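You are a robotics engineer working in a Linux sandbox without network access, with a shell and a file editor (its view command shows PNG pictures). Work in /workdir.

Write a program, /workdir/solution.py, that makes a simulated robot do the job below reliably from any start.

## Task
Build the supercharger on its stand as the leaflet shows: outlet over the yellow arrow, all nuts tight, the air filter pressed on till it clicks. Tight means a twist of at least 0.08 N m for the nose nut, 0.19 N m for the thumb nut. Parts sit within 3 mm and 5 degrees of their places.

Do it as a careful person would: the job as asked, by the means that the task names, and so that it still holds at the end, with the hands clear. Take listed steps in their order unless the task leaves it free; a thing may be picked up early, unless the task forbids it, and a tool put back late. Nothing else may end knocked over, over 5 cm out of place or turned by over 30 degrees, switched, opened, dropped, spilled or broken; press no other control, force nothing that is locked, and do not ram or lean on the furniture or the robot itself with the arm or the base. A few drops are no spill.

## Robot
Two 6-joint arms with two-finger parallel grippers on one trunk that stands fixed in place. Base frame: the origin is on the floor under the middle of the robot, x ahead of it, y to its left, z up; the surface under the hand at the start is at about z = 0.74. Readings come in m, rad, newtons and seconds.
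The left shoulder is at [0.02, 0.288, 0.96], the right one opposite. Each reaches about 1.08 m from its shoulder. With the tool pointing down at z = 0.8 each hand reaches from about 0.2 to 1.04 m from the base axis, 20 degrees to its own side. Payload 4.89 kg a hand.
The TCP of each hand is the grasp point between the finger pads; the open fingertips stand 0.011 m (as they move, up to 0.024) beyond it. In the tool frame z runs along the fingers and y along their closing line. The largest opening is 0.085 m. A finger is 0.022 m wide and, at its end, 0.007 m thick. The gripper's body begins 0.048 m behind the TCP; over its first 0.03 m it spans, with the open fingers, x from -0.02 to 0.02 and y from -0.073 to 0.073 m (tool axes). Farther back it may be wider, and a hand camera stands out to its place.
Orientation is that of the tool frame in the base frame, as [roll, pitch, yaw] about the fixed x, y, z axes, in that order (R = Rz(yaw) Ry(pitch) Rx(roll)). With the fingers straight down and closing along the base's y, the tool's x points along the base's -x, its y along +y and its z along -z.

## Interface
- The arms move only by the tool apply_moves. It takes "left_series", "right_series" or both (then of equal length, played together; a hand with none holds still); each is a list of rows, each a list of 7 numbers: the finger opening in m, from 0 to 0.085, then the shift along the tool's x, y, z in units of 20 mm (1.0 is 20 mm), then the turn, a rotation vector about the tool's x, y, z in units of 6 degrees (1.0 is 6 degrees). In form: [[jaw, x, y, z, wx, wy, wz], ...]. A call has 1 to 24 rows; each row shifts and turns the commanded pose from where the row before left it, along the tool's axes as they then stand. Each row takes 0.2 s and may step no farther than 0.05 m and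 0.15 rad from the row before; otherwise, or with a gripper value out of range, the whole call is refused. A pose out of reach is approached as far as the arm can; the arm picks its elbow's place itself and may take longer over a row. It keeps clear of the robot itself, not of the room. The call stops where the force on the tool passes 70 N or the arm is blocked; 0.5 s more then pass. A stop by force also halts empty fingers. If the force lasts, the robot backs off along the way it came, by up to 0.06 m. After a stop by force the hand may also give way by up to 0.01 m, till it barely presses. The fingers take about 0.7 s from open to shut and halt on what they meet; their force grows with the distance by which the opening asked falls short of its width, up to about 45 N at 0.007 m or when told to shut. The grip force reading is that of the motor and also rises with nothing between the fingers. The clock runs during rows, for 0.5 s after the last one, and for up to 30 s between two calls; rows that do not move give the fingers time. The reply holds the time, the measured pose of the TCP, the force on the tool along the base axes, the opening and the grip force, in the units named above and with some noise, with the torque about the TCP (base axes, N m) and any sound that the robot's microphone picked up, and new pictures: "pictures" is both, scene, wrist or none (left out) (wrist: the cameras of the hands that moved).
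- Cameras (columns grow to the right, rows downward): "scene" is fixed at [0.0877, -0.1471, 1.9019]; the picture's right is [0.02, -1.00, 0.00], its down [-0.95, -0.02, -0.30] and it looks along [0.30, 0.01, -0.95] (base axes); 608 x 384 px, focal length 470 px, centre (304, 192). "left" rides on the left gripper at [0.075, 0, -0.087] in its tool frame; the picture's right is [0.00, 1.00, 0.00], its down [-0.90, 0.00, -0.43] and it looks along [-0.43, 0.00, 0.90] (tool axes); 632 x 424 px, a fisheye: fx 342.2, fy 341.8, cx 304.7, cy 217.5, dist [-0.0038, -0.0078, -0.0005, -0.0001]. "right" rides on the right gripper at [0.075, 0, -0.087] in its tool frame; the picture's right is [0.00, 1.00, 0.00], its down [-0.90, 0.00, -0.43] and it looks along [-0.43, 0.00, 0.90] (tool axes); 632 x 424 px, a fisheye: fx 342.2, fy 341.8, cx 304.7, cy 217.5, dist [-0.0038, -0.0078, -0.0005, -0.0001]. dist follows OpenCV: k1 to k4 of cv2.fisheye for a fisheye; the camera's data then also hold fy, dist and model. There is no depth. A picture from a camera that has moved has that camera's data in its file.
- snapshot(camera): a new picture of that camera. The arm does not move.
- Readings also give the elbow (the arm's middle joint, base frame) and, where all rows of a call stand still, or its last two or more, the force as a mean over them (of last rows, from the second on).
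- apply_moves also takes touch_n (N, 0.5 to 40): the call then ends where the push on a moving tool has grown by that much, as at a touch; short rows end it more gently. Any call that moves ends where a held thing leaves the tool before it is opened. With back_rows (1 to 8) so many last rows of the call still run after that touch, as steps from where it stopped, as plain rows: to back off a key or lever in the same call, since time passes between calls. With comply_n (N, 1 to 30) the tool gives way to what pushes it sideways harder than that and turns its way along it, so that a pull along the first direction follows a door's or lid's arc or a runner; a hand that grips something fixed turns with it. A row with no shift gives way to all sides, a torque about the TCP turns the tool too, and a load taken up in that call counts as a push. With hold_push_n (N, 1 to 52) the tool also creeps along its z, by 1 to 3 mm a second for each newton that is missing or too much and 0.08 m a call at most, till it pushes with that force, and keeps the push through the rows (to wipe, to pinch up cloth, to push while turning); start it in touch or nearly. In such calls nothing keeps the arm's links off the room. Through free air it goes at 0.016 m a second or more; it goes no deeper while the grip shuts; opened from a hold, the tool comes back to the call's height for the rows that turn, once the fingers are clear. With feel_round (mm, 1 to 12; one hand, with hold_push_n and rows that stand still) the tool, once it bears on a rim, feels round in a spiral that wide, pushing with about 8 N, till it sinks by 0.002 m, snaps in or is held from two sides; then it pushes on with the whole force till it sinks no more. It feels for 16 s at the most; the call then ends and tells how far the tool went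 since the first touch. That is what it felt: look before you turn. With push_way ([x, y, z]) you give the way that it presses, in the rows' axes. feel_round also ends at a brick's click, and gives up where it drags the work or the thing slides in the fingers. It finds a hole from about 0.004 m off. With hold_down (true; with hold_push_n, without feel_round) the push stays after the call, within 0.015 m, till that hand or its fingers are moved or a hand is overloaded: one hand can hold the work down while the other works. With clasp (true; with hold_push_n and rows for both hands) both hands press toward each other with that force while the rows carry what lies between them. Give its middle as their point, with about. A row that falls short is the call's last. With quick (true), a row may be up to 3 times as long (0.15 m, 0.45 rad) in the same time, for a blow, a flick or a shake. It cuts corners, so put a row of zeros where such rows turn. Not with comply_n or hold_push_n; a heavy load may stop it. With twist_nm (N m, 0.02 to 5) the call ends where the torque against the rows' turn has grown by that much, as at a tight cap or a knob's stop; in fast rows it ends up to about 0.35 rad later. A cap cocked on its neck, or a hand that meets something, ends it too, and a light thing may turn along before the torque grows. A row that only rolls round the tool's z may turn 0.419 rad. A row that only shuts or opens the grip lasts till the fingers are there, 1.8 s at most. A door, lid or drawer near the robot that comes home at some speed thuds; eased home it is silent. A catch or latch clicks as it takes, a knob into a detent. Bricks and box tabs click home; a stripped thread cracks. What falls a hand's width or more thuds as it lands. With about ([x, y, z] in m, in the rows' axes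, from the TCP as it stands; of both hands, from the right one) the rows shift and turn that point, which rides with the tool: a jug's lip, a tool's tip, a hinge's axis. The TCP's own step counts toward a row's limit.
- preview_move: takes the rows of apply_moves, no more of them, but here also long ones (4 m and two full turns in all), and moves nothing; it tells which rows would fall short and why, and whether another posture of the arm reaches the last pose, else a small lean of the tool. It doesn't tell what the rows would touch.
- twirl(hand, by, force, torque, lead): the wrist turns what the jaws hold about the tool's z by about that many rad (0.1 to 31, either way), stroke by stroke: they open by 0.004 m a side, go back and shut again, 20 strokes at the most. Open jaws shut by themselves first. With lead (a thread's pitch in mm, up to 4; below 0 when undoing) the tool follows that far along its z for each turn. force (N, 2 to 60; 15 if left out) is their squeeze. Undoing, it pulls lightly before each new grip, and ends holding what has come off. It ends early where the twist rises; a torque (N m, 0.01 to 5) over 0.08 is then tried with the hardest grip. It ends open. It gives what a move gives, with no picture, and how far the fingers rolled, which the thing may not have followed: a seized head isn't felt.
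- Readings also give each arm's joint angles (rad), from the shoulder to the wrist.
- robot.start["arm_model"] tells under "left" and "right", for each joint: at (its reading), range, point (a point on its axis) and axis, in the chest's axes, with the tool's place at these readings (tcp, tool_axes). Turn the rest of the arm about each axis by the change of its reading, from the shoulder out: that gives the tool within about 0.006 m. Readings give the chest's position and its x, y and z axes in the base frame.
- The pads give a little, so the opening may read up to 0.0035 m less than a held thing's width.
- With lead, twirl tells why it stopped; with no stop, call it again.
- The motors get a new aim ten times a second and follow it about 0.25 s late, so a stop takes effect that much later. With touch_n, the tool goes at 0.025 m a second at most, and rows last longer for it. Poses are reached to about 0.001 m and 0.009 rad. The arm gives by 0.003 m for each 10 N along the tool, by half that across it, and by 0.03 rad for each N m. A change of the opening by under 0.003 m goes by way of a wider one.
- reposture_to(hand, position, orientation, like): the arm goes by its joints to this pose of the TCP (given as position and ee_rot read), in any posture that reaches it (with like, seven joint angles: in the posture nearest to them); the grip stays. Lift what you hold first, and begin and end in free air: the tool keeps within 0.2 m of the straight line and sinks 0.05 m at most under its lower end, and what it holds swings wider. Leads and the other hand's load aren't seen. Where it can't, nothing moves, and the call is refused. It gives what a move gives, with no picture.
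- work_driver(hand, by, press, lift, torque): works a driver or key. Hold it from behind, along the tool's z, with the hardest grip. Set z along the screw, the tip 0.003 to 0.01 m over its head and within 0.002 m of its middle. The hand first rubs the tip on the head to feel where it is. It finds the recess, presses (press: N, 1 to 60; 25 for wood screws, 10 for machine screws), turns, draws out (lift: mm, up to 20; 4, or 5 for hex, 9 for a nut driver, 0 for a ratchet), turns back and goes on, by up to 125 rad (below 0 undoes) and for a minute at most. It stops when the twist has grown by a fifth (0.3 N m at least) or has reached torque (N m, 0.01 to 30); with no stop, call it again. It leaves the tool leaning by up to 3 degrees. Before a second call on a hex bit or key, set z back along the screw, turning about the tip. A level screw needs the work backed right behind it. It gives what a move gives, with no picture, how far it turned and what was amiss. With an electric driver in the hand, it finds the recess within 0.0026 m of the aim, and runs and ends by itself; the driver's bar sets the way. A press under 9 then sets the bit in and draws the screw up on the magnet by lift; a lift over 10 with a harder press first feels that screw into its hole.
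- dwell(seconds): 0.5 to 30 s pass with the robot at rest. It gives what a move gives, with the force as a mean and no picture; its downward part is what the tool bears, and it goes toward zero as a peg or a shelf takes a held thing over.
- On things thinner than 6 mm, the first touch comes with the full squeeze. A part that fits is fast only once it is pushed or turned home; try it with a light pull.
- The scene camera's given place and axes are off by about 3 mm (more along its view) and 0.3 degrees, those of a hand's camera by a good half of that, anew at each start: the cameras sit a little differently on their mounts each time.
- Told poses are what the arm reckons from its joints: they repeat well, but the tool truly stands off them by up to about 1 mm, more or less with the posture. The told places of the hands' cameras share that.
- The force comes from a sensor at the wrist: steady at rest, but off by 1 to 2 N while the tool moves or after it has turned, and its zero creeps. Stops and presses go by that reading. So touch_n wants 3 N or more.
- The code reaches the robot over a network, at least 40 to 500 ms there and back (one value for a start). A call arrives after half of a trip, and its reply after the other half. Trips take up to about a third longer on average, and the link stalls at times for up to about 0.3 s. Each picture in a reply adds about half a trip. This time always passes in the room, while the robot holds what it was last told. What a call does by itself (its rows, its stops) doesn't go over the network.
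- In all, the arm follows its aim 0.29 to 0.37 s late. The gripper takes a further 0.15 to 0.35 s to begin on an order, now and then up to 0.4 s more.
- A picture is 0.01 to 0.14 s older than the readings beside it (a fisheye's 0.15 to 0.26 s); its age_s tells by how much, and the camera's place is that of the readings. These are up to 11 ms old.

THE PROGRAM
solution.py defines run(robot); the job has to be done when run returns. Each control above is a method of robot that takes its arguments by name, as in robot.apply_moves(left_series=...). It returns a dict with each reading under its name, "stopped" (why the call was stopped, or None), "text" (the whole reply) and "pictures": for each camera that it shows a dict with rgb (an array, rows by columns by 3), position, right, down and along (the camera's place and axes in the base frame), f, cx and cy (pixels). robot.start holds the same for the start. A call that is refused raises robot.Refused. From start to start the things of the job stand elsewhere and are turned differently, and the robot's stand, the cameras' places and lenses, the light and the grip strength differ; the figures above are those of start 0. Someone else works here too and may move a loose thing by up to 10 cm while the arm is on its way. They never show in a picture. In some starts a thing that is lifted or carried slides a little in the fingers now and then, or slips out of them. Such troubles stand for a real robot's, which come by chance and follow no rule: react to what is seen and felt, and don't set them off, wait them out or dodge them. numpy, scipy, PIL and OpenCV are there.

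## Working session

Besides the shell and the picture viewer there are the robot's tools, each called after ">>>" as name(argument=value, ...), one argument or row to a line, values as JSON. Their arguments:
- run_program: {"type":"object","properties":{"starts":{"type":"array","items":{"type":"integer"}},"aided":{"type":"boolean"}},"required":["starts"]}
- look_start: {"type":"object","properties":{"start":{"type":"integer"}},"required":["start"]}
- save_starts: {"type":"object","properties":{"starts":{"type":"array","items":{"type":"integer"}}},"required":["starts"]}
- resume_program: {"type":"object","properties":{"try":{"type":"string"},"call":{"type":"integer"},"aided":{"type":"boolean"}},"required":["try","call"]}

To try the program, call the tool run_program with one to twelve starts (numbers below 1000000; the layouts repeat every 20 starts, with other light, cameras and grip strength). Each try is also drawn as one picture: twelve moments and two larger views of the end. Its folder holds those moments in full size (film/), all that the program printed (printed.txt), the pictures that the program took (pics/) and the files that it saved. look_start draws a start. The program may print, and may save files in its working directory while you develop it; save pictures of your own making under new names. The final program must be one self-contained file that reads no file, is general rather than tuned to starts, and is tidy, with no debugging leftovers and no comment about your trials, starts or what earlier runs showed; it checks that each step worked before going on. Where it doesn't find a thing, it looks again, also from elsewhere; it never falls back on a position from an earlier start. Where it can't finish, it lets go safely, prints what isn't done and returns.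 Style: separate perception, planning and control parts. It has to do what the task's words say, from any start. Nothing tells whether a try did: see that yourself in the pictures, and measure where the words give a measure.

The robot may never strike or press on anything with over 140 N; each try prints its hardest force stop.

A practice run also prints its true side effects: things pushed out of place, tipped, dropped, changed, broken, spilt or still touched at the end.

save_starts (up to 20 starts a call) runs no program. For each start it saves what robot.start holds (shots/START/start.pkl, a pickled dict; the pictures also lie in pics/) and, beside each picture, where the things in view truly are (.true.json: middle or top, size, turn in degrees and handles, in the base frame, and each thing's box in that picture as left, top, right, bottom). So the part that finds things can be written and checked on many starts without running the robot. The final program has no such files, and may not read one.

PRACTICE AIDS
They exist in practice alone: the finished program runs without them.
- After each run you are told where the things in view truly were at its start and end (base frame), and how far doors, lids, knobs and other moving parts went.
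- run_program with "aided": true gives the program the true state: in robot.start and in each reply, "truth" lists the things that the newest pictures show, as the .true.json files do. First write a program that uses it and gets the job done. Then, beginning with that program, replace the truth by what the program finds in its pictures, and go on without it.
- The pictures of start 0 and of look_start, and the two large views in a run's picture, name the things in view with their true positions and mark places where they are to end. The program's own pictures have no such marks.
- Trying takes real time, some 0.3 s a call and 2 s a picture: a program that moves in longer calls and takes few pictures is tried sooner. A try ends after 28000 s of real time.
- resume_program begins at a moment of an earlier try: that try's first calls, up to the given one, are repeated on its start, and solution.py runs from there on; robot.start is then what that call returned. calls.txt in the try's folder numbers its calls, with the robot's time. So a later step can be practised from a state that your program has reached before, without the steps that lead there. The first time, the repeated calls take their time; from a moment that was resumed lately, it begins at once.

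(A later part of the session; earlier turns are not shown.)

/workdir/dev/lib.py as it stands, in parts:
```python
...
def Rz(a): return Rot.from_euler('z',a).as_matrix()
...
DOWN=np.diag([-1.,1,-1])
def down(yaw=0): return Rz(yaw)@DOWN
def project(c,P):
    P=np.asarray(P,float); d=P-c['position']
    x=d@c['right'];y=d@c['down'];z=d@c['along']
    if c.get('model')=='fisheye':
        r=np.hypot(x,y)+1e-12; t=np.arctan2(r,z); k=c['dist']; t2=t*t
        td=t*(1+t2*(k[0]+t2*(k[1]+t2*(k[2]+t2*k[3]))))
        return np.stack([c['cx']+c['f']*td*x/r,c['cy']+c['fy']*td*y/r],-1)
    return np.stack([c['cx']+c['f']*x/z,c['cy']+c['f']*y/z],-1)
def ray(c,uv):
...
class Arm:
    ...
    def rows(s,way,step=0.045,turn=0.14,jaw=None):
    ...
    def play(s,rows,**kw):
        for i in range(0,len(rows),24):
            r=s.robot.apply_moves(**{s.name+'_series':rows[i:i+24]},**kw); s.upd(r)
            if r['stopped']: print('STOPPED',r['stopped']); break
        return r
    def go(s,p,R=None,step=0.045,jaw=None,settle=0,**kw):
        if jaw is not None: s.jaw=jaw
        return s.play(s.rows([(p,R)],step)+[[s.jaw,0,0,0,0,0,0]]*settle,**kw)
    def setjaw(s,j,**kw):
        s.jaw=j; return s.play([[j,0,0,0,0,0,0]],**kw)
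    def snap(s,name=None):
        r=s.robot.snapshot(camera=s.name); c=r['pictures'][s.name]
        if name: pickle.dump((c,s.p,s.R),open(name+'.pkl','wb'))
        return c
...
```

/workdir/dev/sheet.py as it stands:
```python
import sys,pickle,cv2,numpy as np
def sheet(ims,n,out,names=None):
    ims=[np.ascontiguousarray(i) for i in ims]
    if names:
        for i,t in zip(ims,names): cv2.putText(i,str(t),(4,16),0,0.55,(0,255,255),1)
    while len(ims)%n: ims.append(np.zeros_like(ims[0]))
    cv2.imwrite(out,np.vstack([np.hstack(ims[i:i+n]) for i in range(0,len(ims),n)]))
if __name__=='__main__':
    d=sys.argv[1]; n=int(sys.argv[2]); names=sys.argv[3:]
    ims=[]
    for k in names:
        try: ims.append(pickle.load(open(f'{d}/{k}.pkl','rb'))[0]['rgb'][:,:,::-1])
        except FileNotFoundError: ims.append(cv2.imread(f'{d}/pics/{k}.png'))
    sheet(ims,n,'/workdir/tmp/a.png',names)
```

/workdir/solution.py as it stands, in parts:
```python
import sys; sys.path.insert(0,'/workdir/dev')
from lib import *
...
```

View /workdir/tmp/b.png

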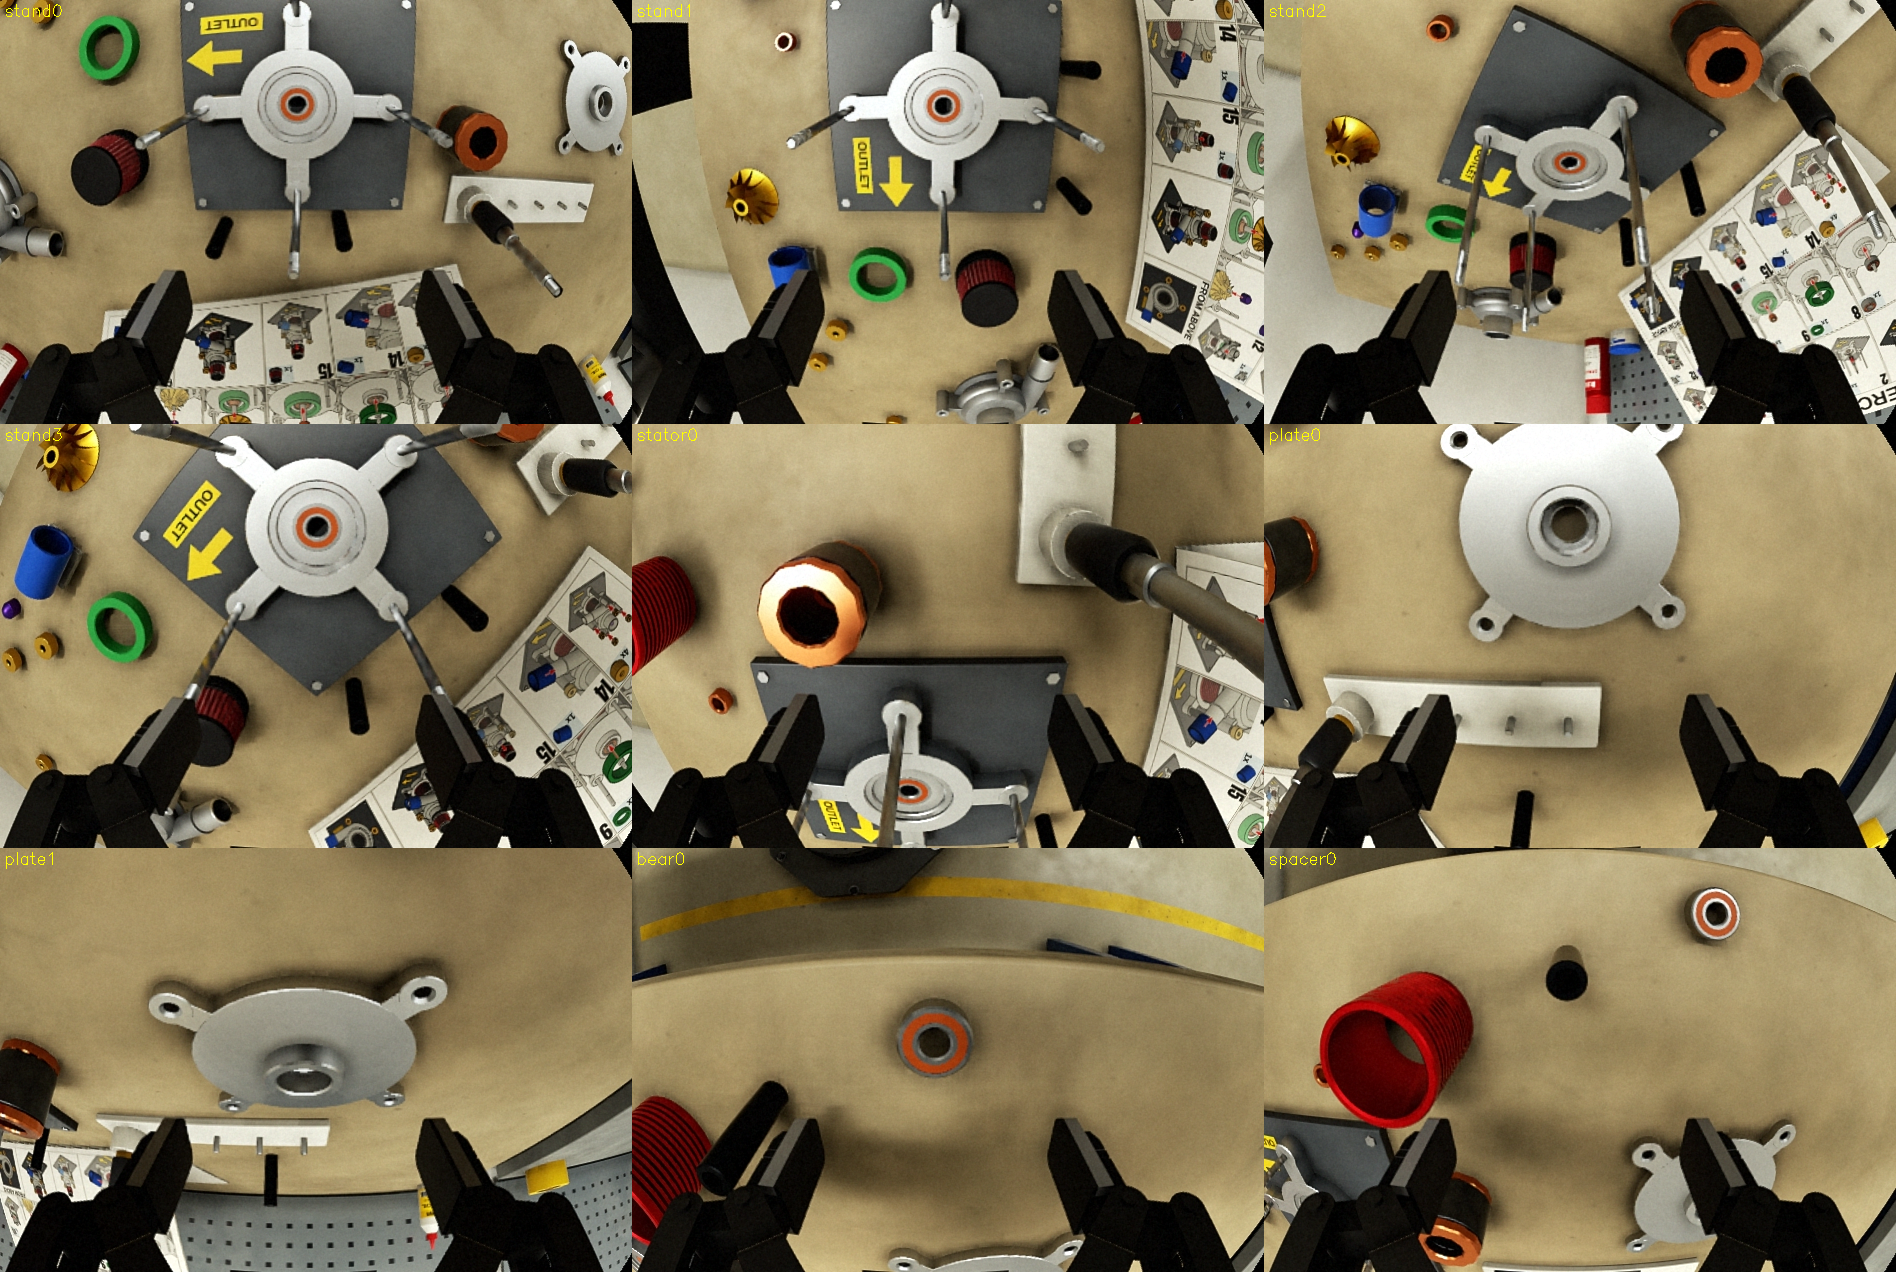

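View /workdir/tmp/a.png

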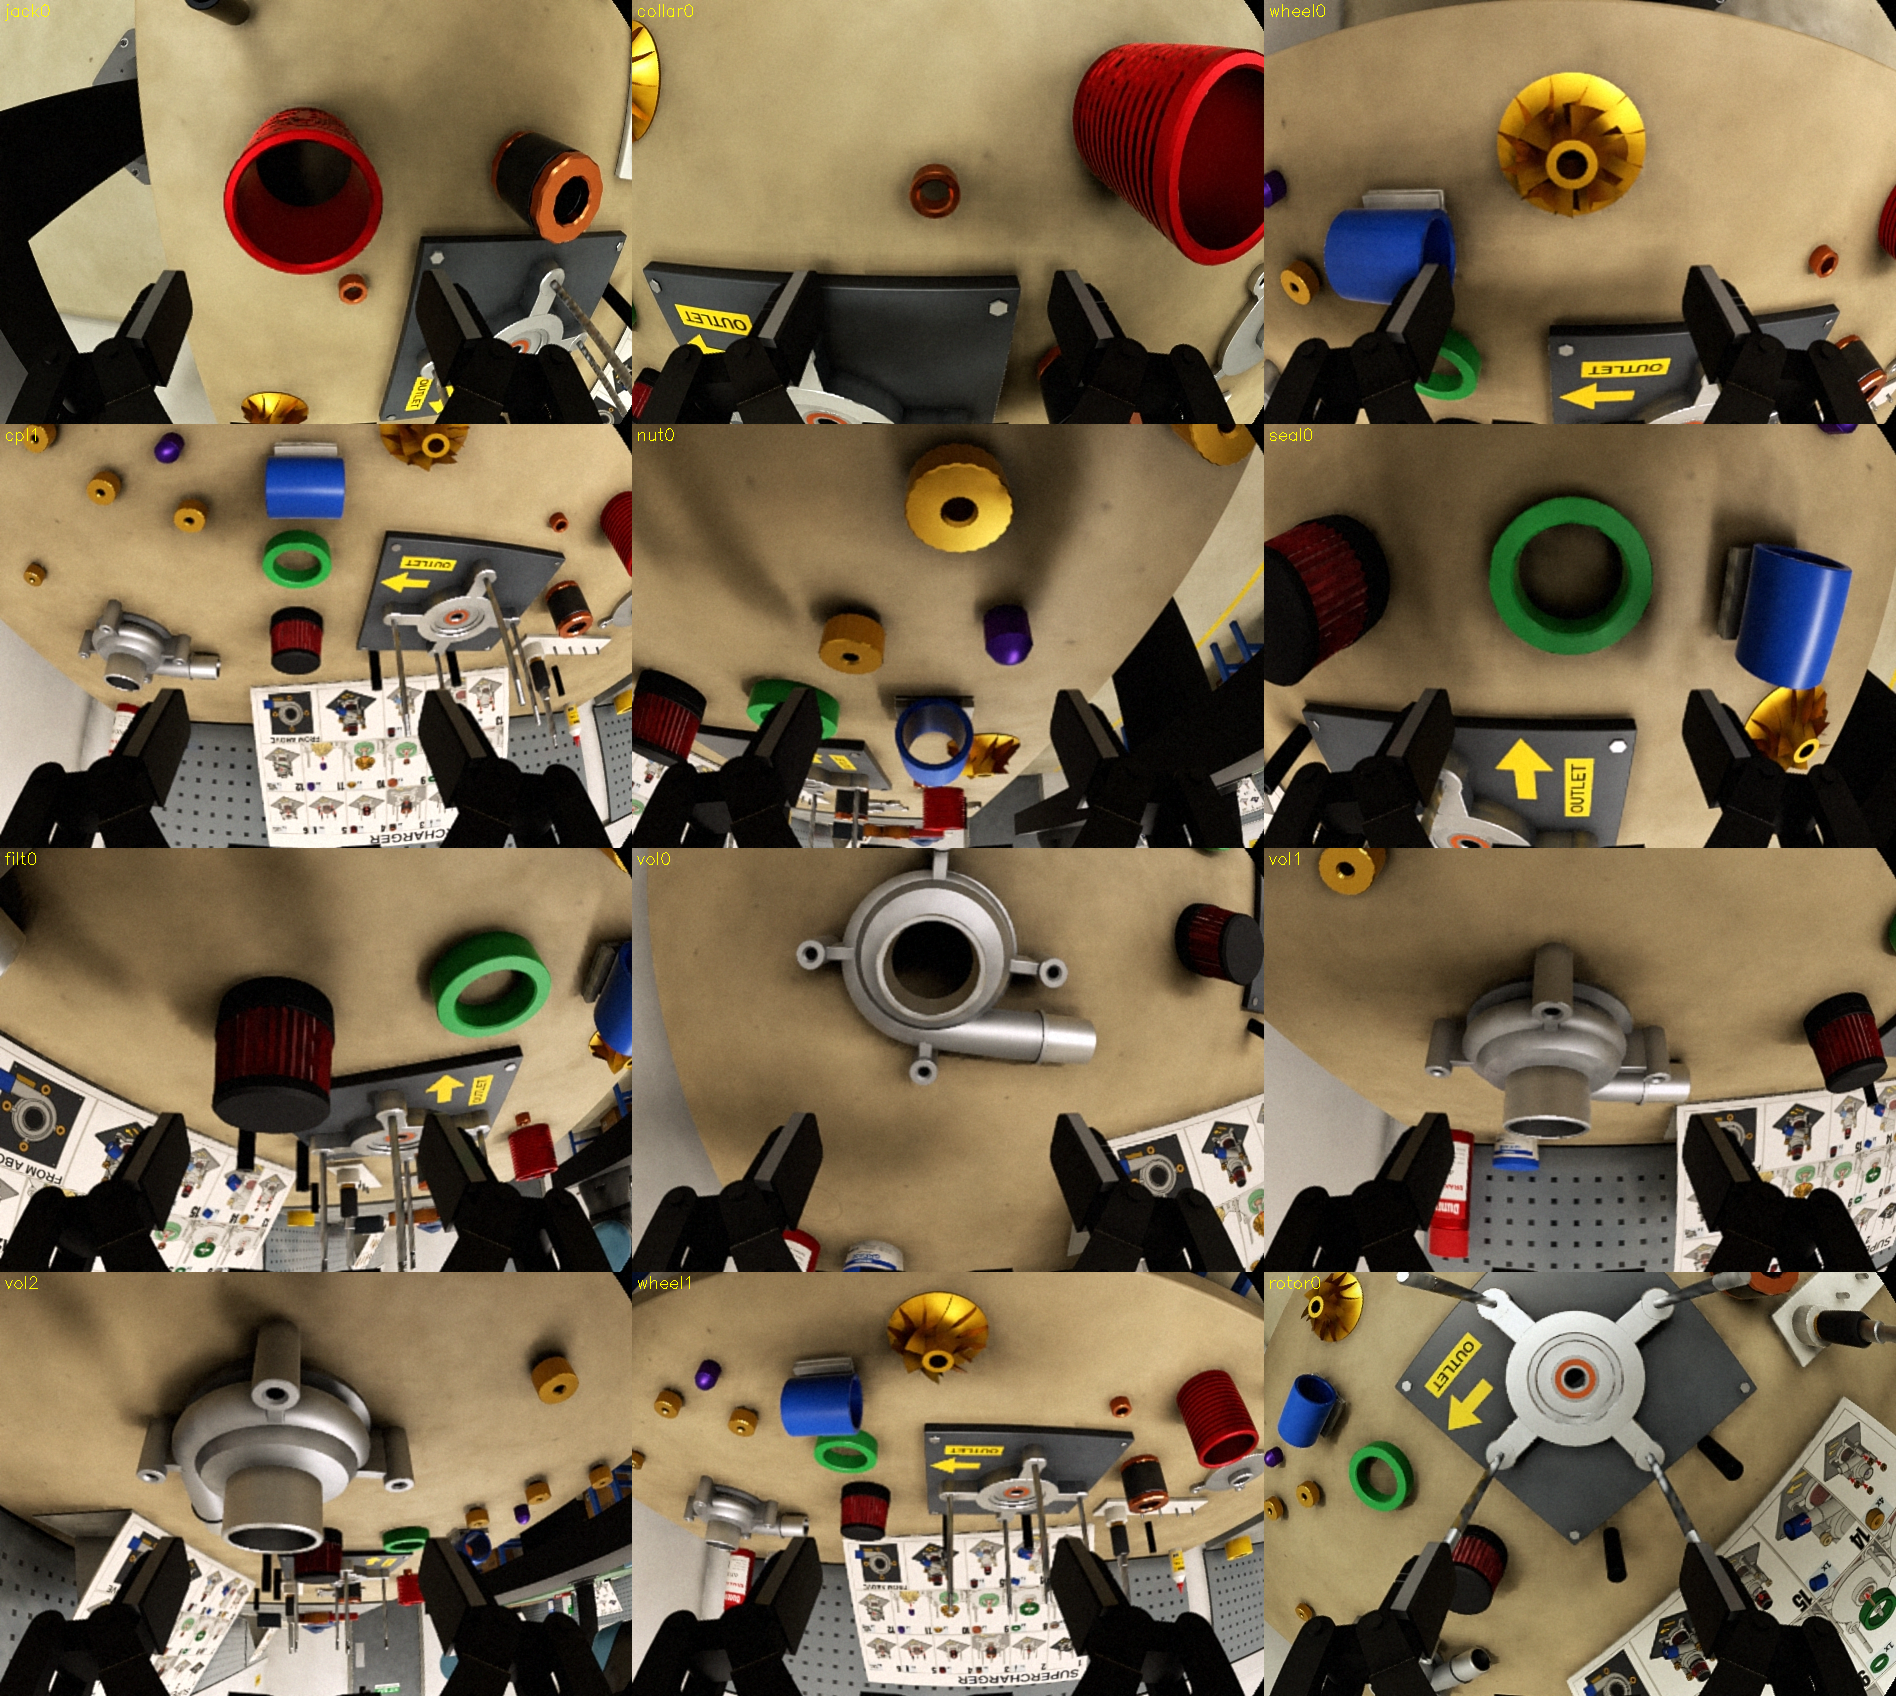

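```bash
cd /workdir; cat > dev/rect.py <<'EOF'
import sys; sys.path.insert(0,'/workdir/dev')
from lib import *
from sheet import sheet
def load(p): return pickle.load(open(p+'.pkl','rb'))[0]
def plane(c,o,u,v,ur,vr,res,grid=10,gamma=0.7):
    us=np.arange(ur[0],ur[1],res);vs=np.arange(vr[1],vr[0],-res)
    P=np.array(o)+us[None,:,None]*1e-3*np.array(u)+vs[:,None,None]*1e-3*np.array(v)
    uv=project(c,P).astype(np.float32)
    im=cv2.remap(c['rgb'],uv[...,0],uv[...,1],cv2.INTER_CUBIC)[:,:,::-1]
    im=((im/255.)**gamma*255).astype(np.uint8).copy()
    ov=im.copy()
    for a in range(int(np.ceil(ur[0]/grid))*grid,int(ur[1]),grid):
        x=int(round((a-ur[0])/res)); cv2.line(ov,(x,0),(x,im.shape[0]),(255,255,0),1); cv2.putText(im,str(a),(x+2,im.shape[0]-4),0,0.4,(0,0,255),1)
    for a in range(int(np.ceil(vr[0]/grid))*grid,int(vr[1]),grid):
        y=int(round((vr[1]-a)/res)); cv2.line(ov,(0,y),(im.shape[1],y),(255,255,0),1); cv2.putText(im,str(a),(2,y-2),0,0.4,(0,0,255),1)
    return cv2.addWeighted(im,0.75,ov,0.25,0)
def top(c,o,half,n=600,**k): return plane(c,o,[0,-1,0],[1,0,0],(-half,half),(-half,half),2*half/n,**k)[:n,:n]
def side(c,o,half,z0,n=600,u=None,**k):
    d=np.array(o)-c['position']; d[2]=0; d/=np.linalg.norm(d)
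    if u is None: u=[d[1],-d[0],0]
    return plane(c,o,u,[0,0,1],(-half,half),(z0,z0+2*half),2*half/n,**k)[:n,:n]
def tri(obs):
    A=np.zeros((3,3));b=np.zeros(3)
    for c,uv in obs:
        v=ray(c,np.array(uv,float));M=np.eye(3)-np.outer(v,v);A+=M;b+=M@c['position']
    P=np.linalg.solve(A,b)
    return P,[ (project(c,P)-uv).round(1) for c,uv in obs]
EOF
cat > tmp/m.py <<'EOF'
import sys; sys.path.insert(0,'/workdir/dev')
from rect import *
from scipy.optimize import least_squares
D='runs/004_start0/'
C={k:load(D+k) for k in ['stand0','stand1','stand2','stand3','rotor0','stator0','collar0']}
def blob(c,uv,kind,rad):
    x,y=np.round(uv).astype(int)
    if x<rad or y<rad or x>631-rad or y>423-rad: return None
    p=c['rgb'][y-rad:y+rad+1,x-rad:x+rad+1].astype(float)
    s=p.mean(2) if kind=='w' else p[...,0]-p[...,2]
    bg=np.median(s) if kind=='w' else 0
    m=(s>(bg+np.percentile(s,99.5))/2).astype(np.uint8)
    n,l,st,ce=cv2.connectedComponentsWithStats(m)
    if kind=='w':
        i=1+np.argmin([np.hypot(*(e-rad)) if a[4]>8 else 99 for e,a in zip(ce[1:],st[1:])]); return ce[i]+[x-rad,y-rad]
    i=1+np.argmax(st[1:,4]); cs,_=cv2.findContours((l==i).astype(np.uint8),cv2.RETR_EXTERNAL,cv2.CHAIN_APPROX_NONE)
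    return np.array(cv2.fitEllipse(cs[0])[0])+[x-rad,y-rad]
S=np.array([.535,-.095,0]);obs=[]
use={'stand0':[0,3,4],'stand1':[0,1,3],'stand2':[0,1,2,4],'stand3':[0,1,3,4],'rotor0':[0,1,3,4],'stator0':[0,2,4],'collar0':[2]}
def model(b,zb,zr): return np.array([[0,0,zr],[-b,-b,zb],[-b,b,zb],[b,-b,zb],[b,b,zb]])
M=model(.085,.752,.762)+S
for k,c in C.items():
    for i in use[k]:
        u=project(c,M[i]); o=blob(c,u,'w' if i else 'o',12 if i else 28)
        if o is not None: obs.append((k,i,o))
def cam(c,x):
    A=np.array([c['right'],c['down'],c['along']]); B=Rot.from_rotvec(x[3:6]).as_matrix()@A
    return dict(c,position=c['position']+x[:3]@A,right=B[0],down=B[1],along=B[2])
def res(x):
    M=model(*x[9:12])@Rz(x[8]).T+[x[6],x[7],0]
    return np.r_[np.concatenate([project(cam(C[k],x),M[i])-o for k,i,o in obs]),x[:3]/.003,x[3:6]/.006]
r=least_squares(res,np.r_[np.zeros(6),.535,-.095,0,.085,.752,.762],loss='soft_l1',f_scale=.5)
print(r.x.round(4)); print(res(r.x)[:-6].reshape(-1,2).round(1).T)
x=r.x; pickle.dump(x[:6],open('tmp/calL.pkl','wb'))
C={k:cam(c,x) for k,c in C.items()}
S=np.array([x[6],x[7],x[11]])
ims=[top(C['stand3'],S,100,n=700,grid=20),top(C['stand3'],S,45,n=700),side(C['stand2'],[S[0]+.072,S[1],.74],90,0,n=700),side(C['stand2'],[.625,.065,.74],90,0,n=700)]
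sheet(ims,2,'tmp/a.png')
EOF
python3 tmp/m.py
```

```text
[-4.000e-04 -8.000e-04  5.000e-04  3.300e-03 -2.100e-03 -2.100e-03
  5.390e-01 -1.002e-01 -3.300e-03  8.620e-02  7.534e-01  7.613e-01]
[[ 0.2  0.3  0.5 -0.2 -0.4 -0.3  0.1  6.4  0.  -0.  -0.2 -0.7 -0.2 -0.4
   1.   0.2  1.1 -6.  -0.5  0.2  1.3 -0.6]
 [-0.7  0.  -0.1 -0.2  0.3  0.   0.2  3.2 -0.5 -0.1 -0.2 -0.1  0.2  0.2
  -0.5  0.1  0.3 14.1  0.  -0.1 -0.2  0.1]]
```

View /workdir/tmp/a.png

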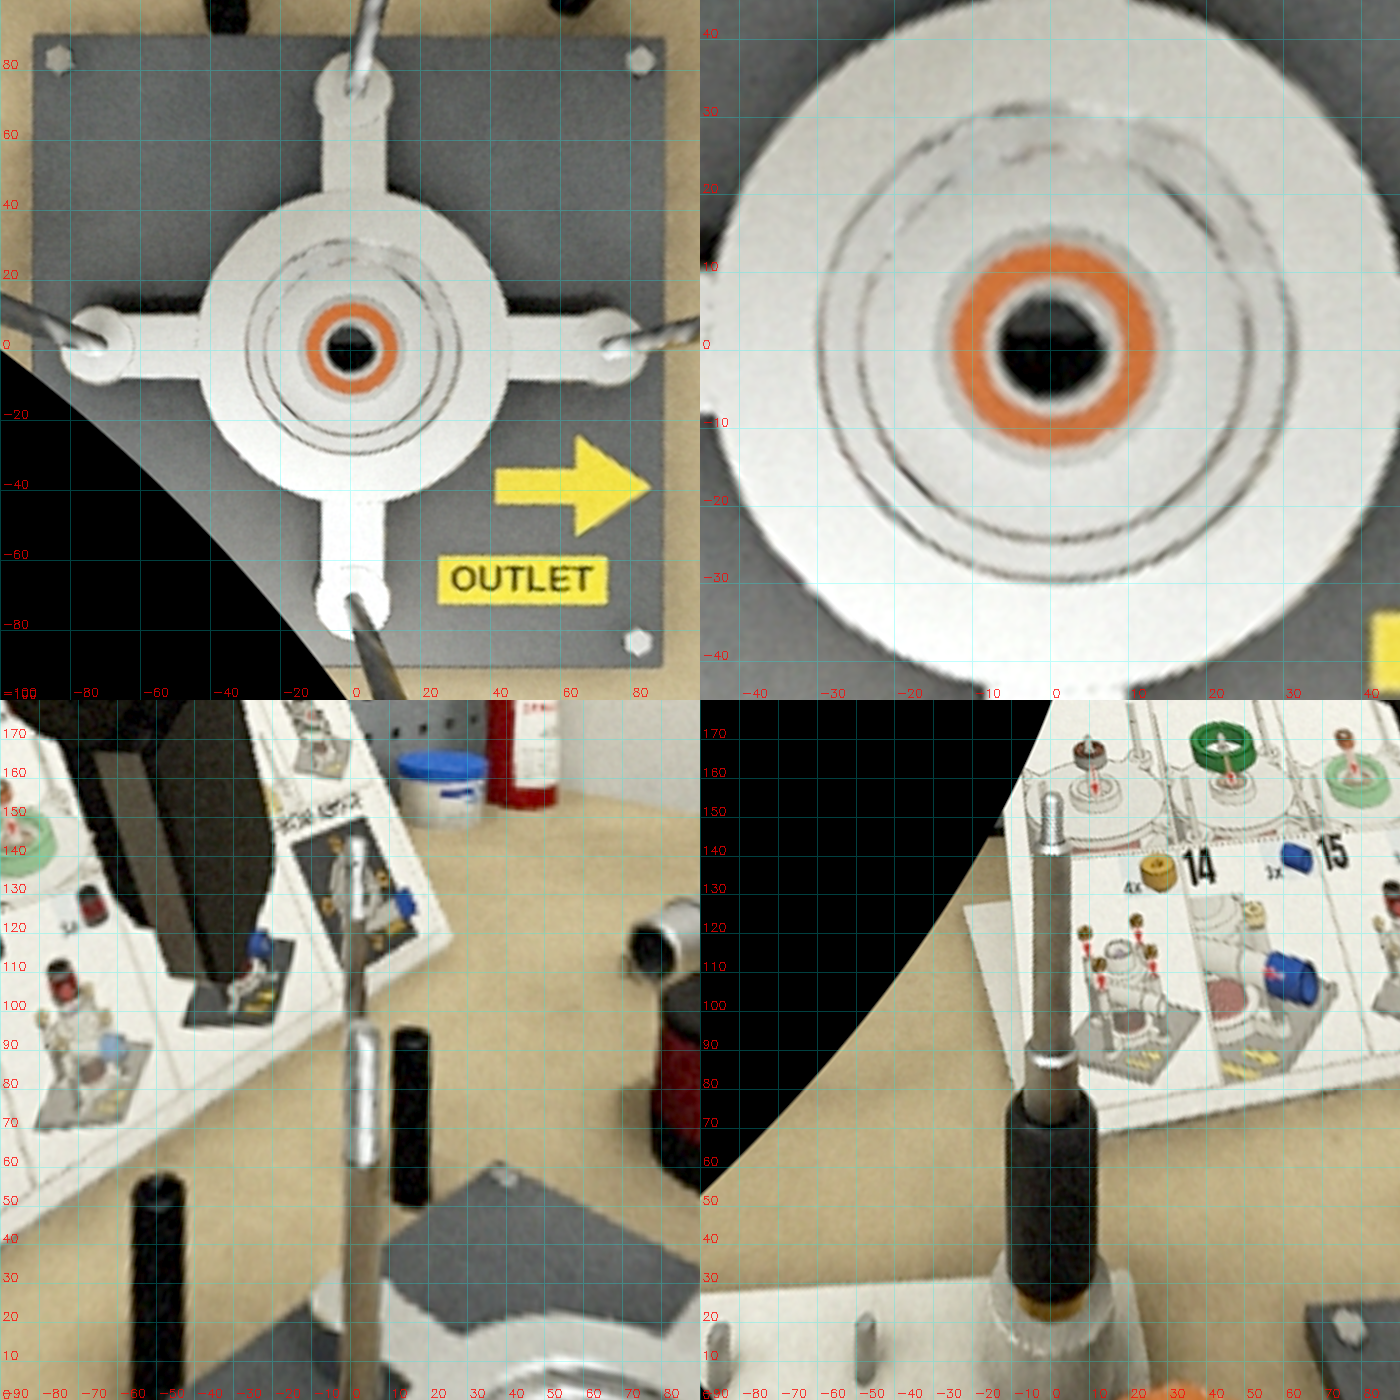

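```bash
cd /workdir; cat > tmp/m2.py <<'EOF'
import sys; sys.path.insert(0,'/workdir/dev')
from rect import *
D='runs/004_start0/'
xL=pickle.load(open('tmp/calL.pkl','rb'))
def cam(c,x):
    A=np.array([c['right'],c['down'],c['along']]); B=Rot.from_rotvec(x[3:6]).as_matrix()@A
    return dict(c,position=c['position']+x[:3]@A,right=B[0],down=B[1],along=B[2])
L=lambda k:cam(load(D+k),xL); R=lambda k:load(D+k)
n=470
ims=[top(L('plate0'),[.506,.22,.758],25,n,grid=5),top(L('plate0'),[.506,.22,.748],85,n),side(L('plate1'),[.506,.22,.74],85,-60,n),
top(L('stator0'),[.507,.039,.79],30,n,grid=5),top(L('bear0'),[.318,.185,.752],20,n,grid=5),top(L('spacer0'),[.345,.116,.795],15,n,grid=5,gamma=.35),
top(L('jack0'),[.378,.038,.798],35,n,grid=5),top(L('collar0'),[.407,-.04,.75],15,n,grid=5),top(R('wheel0'),[.351,-.184,.766],30,n,grid=5),
top(R('seal0'),[.477,-.266,.756],35,n,grid=5),top(R('nut0'),[.313,-.348,.757],120,n,grid=10),side(R('nut0'),[.362,-.349,.74],20,-10,n,grid=5)]
sheet(ims,4,'tmp/a.png')
n=620
ims=[top(R('vol0'),[.60,-.48,.81],40,n),top(R('vol0'),[.60,-.46,.775],100,n),side(R('vol2'),[.60,-.48,.74],90,-60,n),side(R('vol1'),[.60,-.48,.74],115,-80,n),side(R('filt0'),[.575,-.265,.74],50,-25,n,gamma=.5),side(R('wheel1'),[.351,-.184,.74],40,-25,n)]
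sheet(ims,3,'tmp/b.png')
EOF
python3 tmp/m2.py
```

```text
(no output)
```

View /workdir/tmp/a.png

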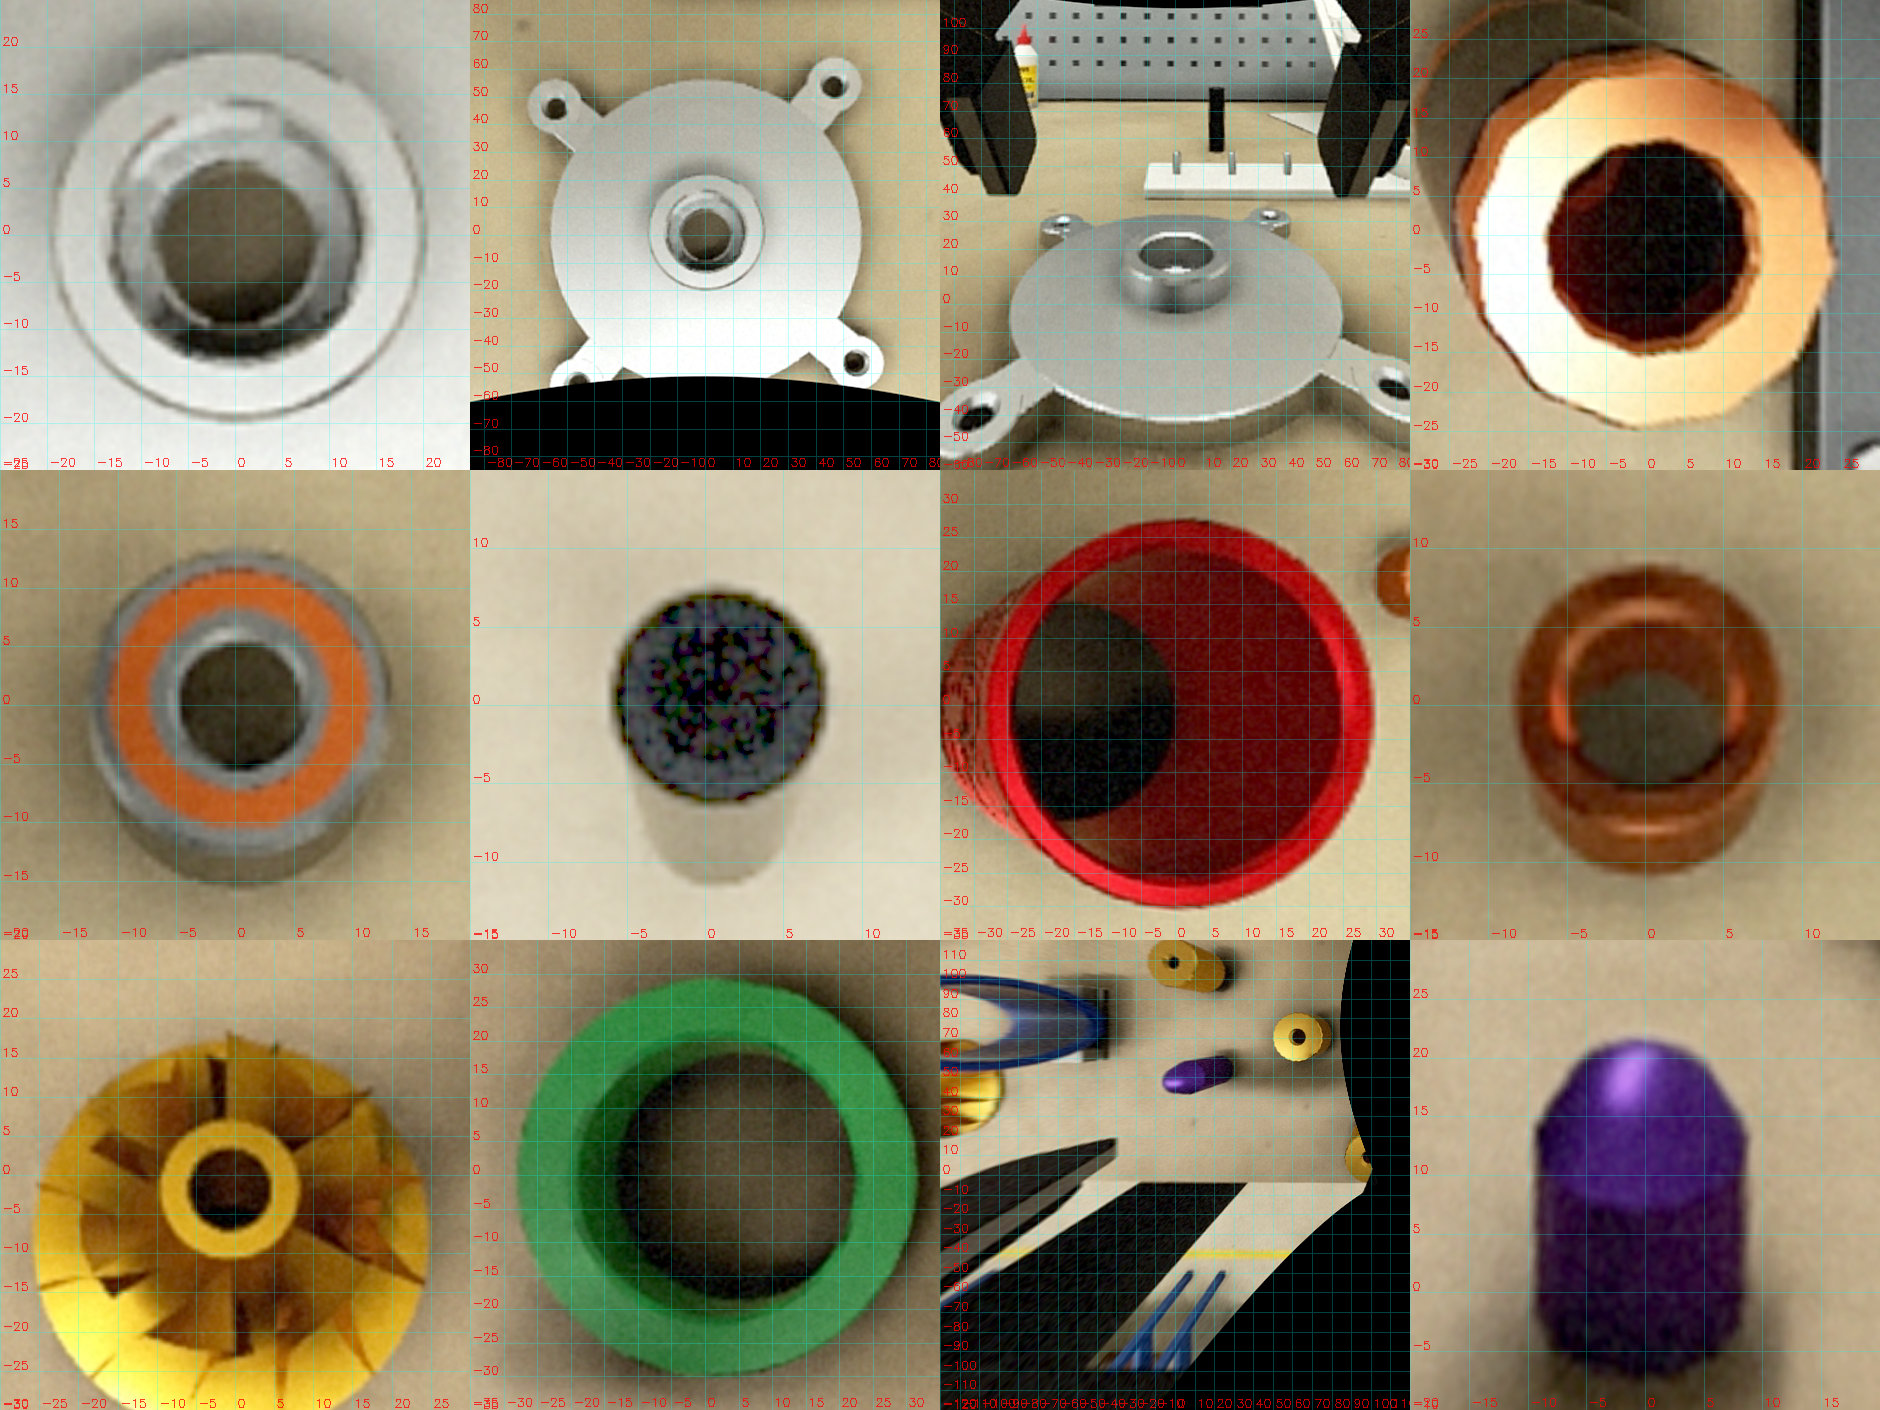

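View /workdir/tmp/b.png

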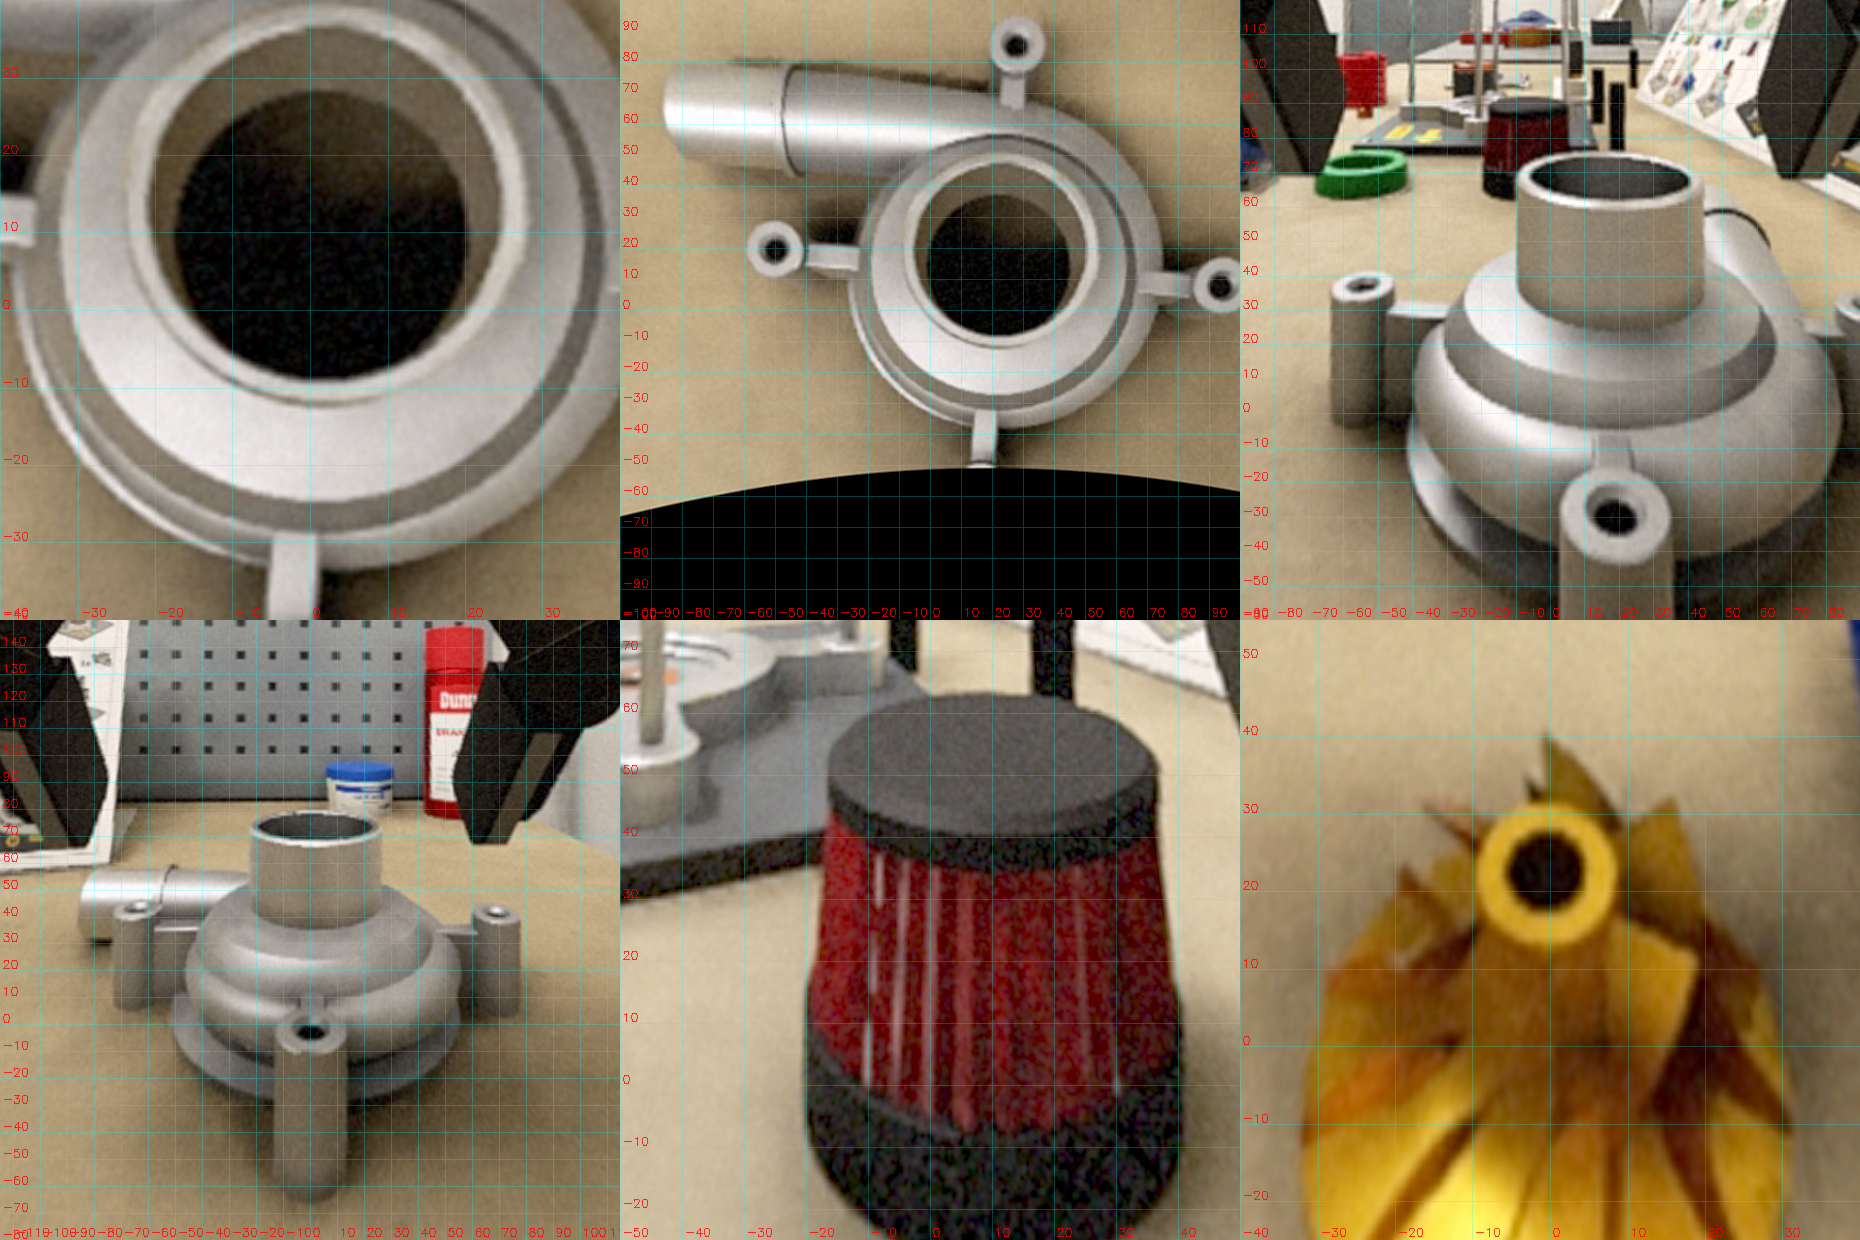

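```bash
cd /workdir
cat > dev/exp.py <<'EOF'
from lib import *
def ext(w): return np.sqrt(.05715**2-(w/2-.0049)**2)-.04304+.0102
def st(A,tag): print('%-16s t%.0f p%s F%s T%s o%.4f g%.0f'%(tag,A.r['time_s'],A.p,A.F,A.T,A.opening,A.grip),A.r['stopped'] or '',[ (k,v) for k,v in A.r.items() if k not in A.robot.start and 'allow' not in k])
def truth(A,name,i=0):
    return [t for t in A.robot.snapshot(camera='scene')['truth'] if t['name']==name]
def travel(A,p,R,z=0.99,**kw):
    return A.play(A.rows([([A.p[0],A.p[1],max(z,A.p[2])],None),([p[0],p[1],max(z,p[2])],R),(p,R)])+[[A.jaw,0,0,0,0,0,0]],**kw)
def pick(A,name,xy,tipz,w,yaw,top,R=None,sq=0.01,off=np.zeros(3)):
    R=down(np.radians(yaw)) if R is None else R
    A.jaw=min(.085,w+.02)
    p=np.array([xy[0],xy[1],tipz+ext(w)])+off
    travel(A,[p[0],p[1],max(top+.035,p[2]+.02)],R); A.snap(name+'_pre')
    A.go(p,R,step=.01,settle=1); A.go(p,R,settle=1); st(A,name+' at')
    A.setjaw(max(0,w-sq)); st(A,name+' grip'); A.snap(name+'_grip')
    A.go(p+[0,0,.04],R,step=.01); st(A,name+' up')
    return p[2]
def lower(A,name,xy,z0,z1,R,touch=6,step=.002):
    travel(A,[xy[0],xy[1],z0],R,z=max(z0,.99)); A.go([xy[0],xy[1],z0],R,settle=3); st(A,name+' over'); A.snap(name+'_over')
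    A.go([xy[0],xy[1],z1],R,step=step,touch_n=touch); st(A,name+' down')
def release(A,name,w,up=.99,more=.012):
    A.snap(name+'_in')
    A.setjaw(min(.085,w+more)); st(A,name+' open')
    A.go([A.p[0],A.p[1],up],None,step=.03,settle=1); A.snap(name+'_done')
EOF
cat > solution.py <<'EOF'
import sys; sys.path.insert(0,'/workdir/dev')
from exp import *
def run(robot):
    L=Arm(robot,'left'); R=Arm(robot,'right')
    R.go([0.40,-0.55,1.1],DOWN)
    S=np.array([.54,-.10]); Y=down(np.radians(-45))
    for w in (.085,.058,.03,.0):
        L.jaw=w; travel(L,[.45,.34,.775],DOWN,z=.78 if w<.085 else 1.); L.go(L.p,settle=5); L.go([.45,.34,.74],DOWN,step=.001,touch_n=4); st(L,'table %.3f %.4f'%(w,ext(w))); L.snap('fing%d'%(w*1000))
    z=pick(L,'rotor',(.625,.065),.855,.010,-45,.894); 
    lower(L,'rotor',S,z+.03,z-.02,Y); release(L,'rotor',.010)
    t=truth(L,'rotor'); print(t)
    t=truth(L,'stator')[0]; print(t)
    z=pick(L,'stator',t['centre'],.778,.048,-45,.79)
    lower(L,'stator',S,z+.16,z,Y,step=.004); release(L,'stator',.048)
    print(truth(L,'stator'))
    z=pick(L,'jacket',(.378,.038),.786,.058,-45,.798)
    lower(L,'jacket',S,z+.16,z,Y,step=.004); release(L,'jacket',.058)
    print(truth(L,'cooling jacket'))
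EOF

```

```text
(no output)
```

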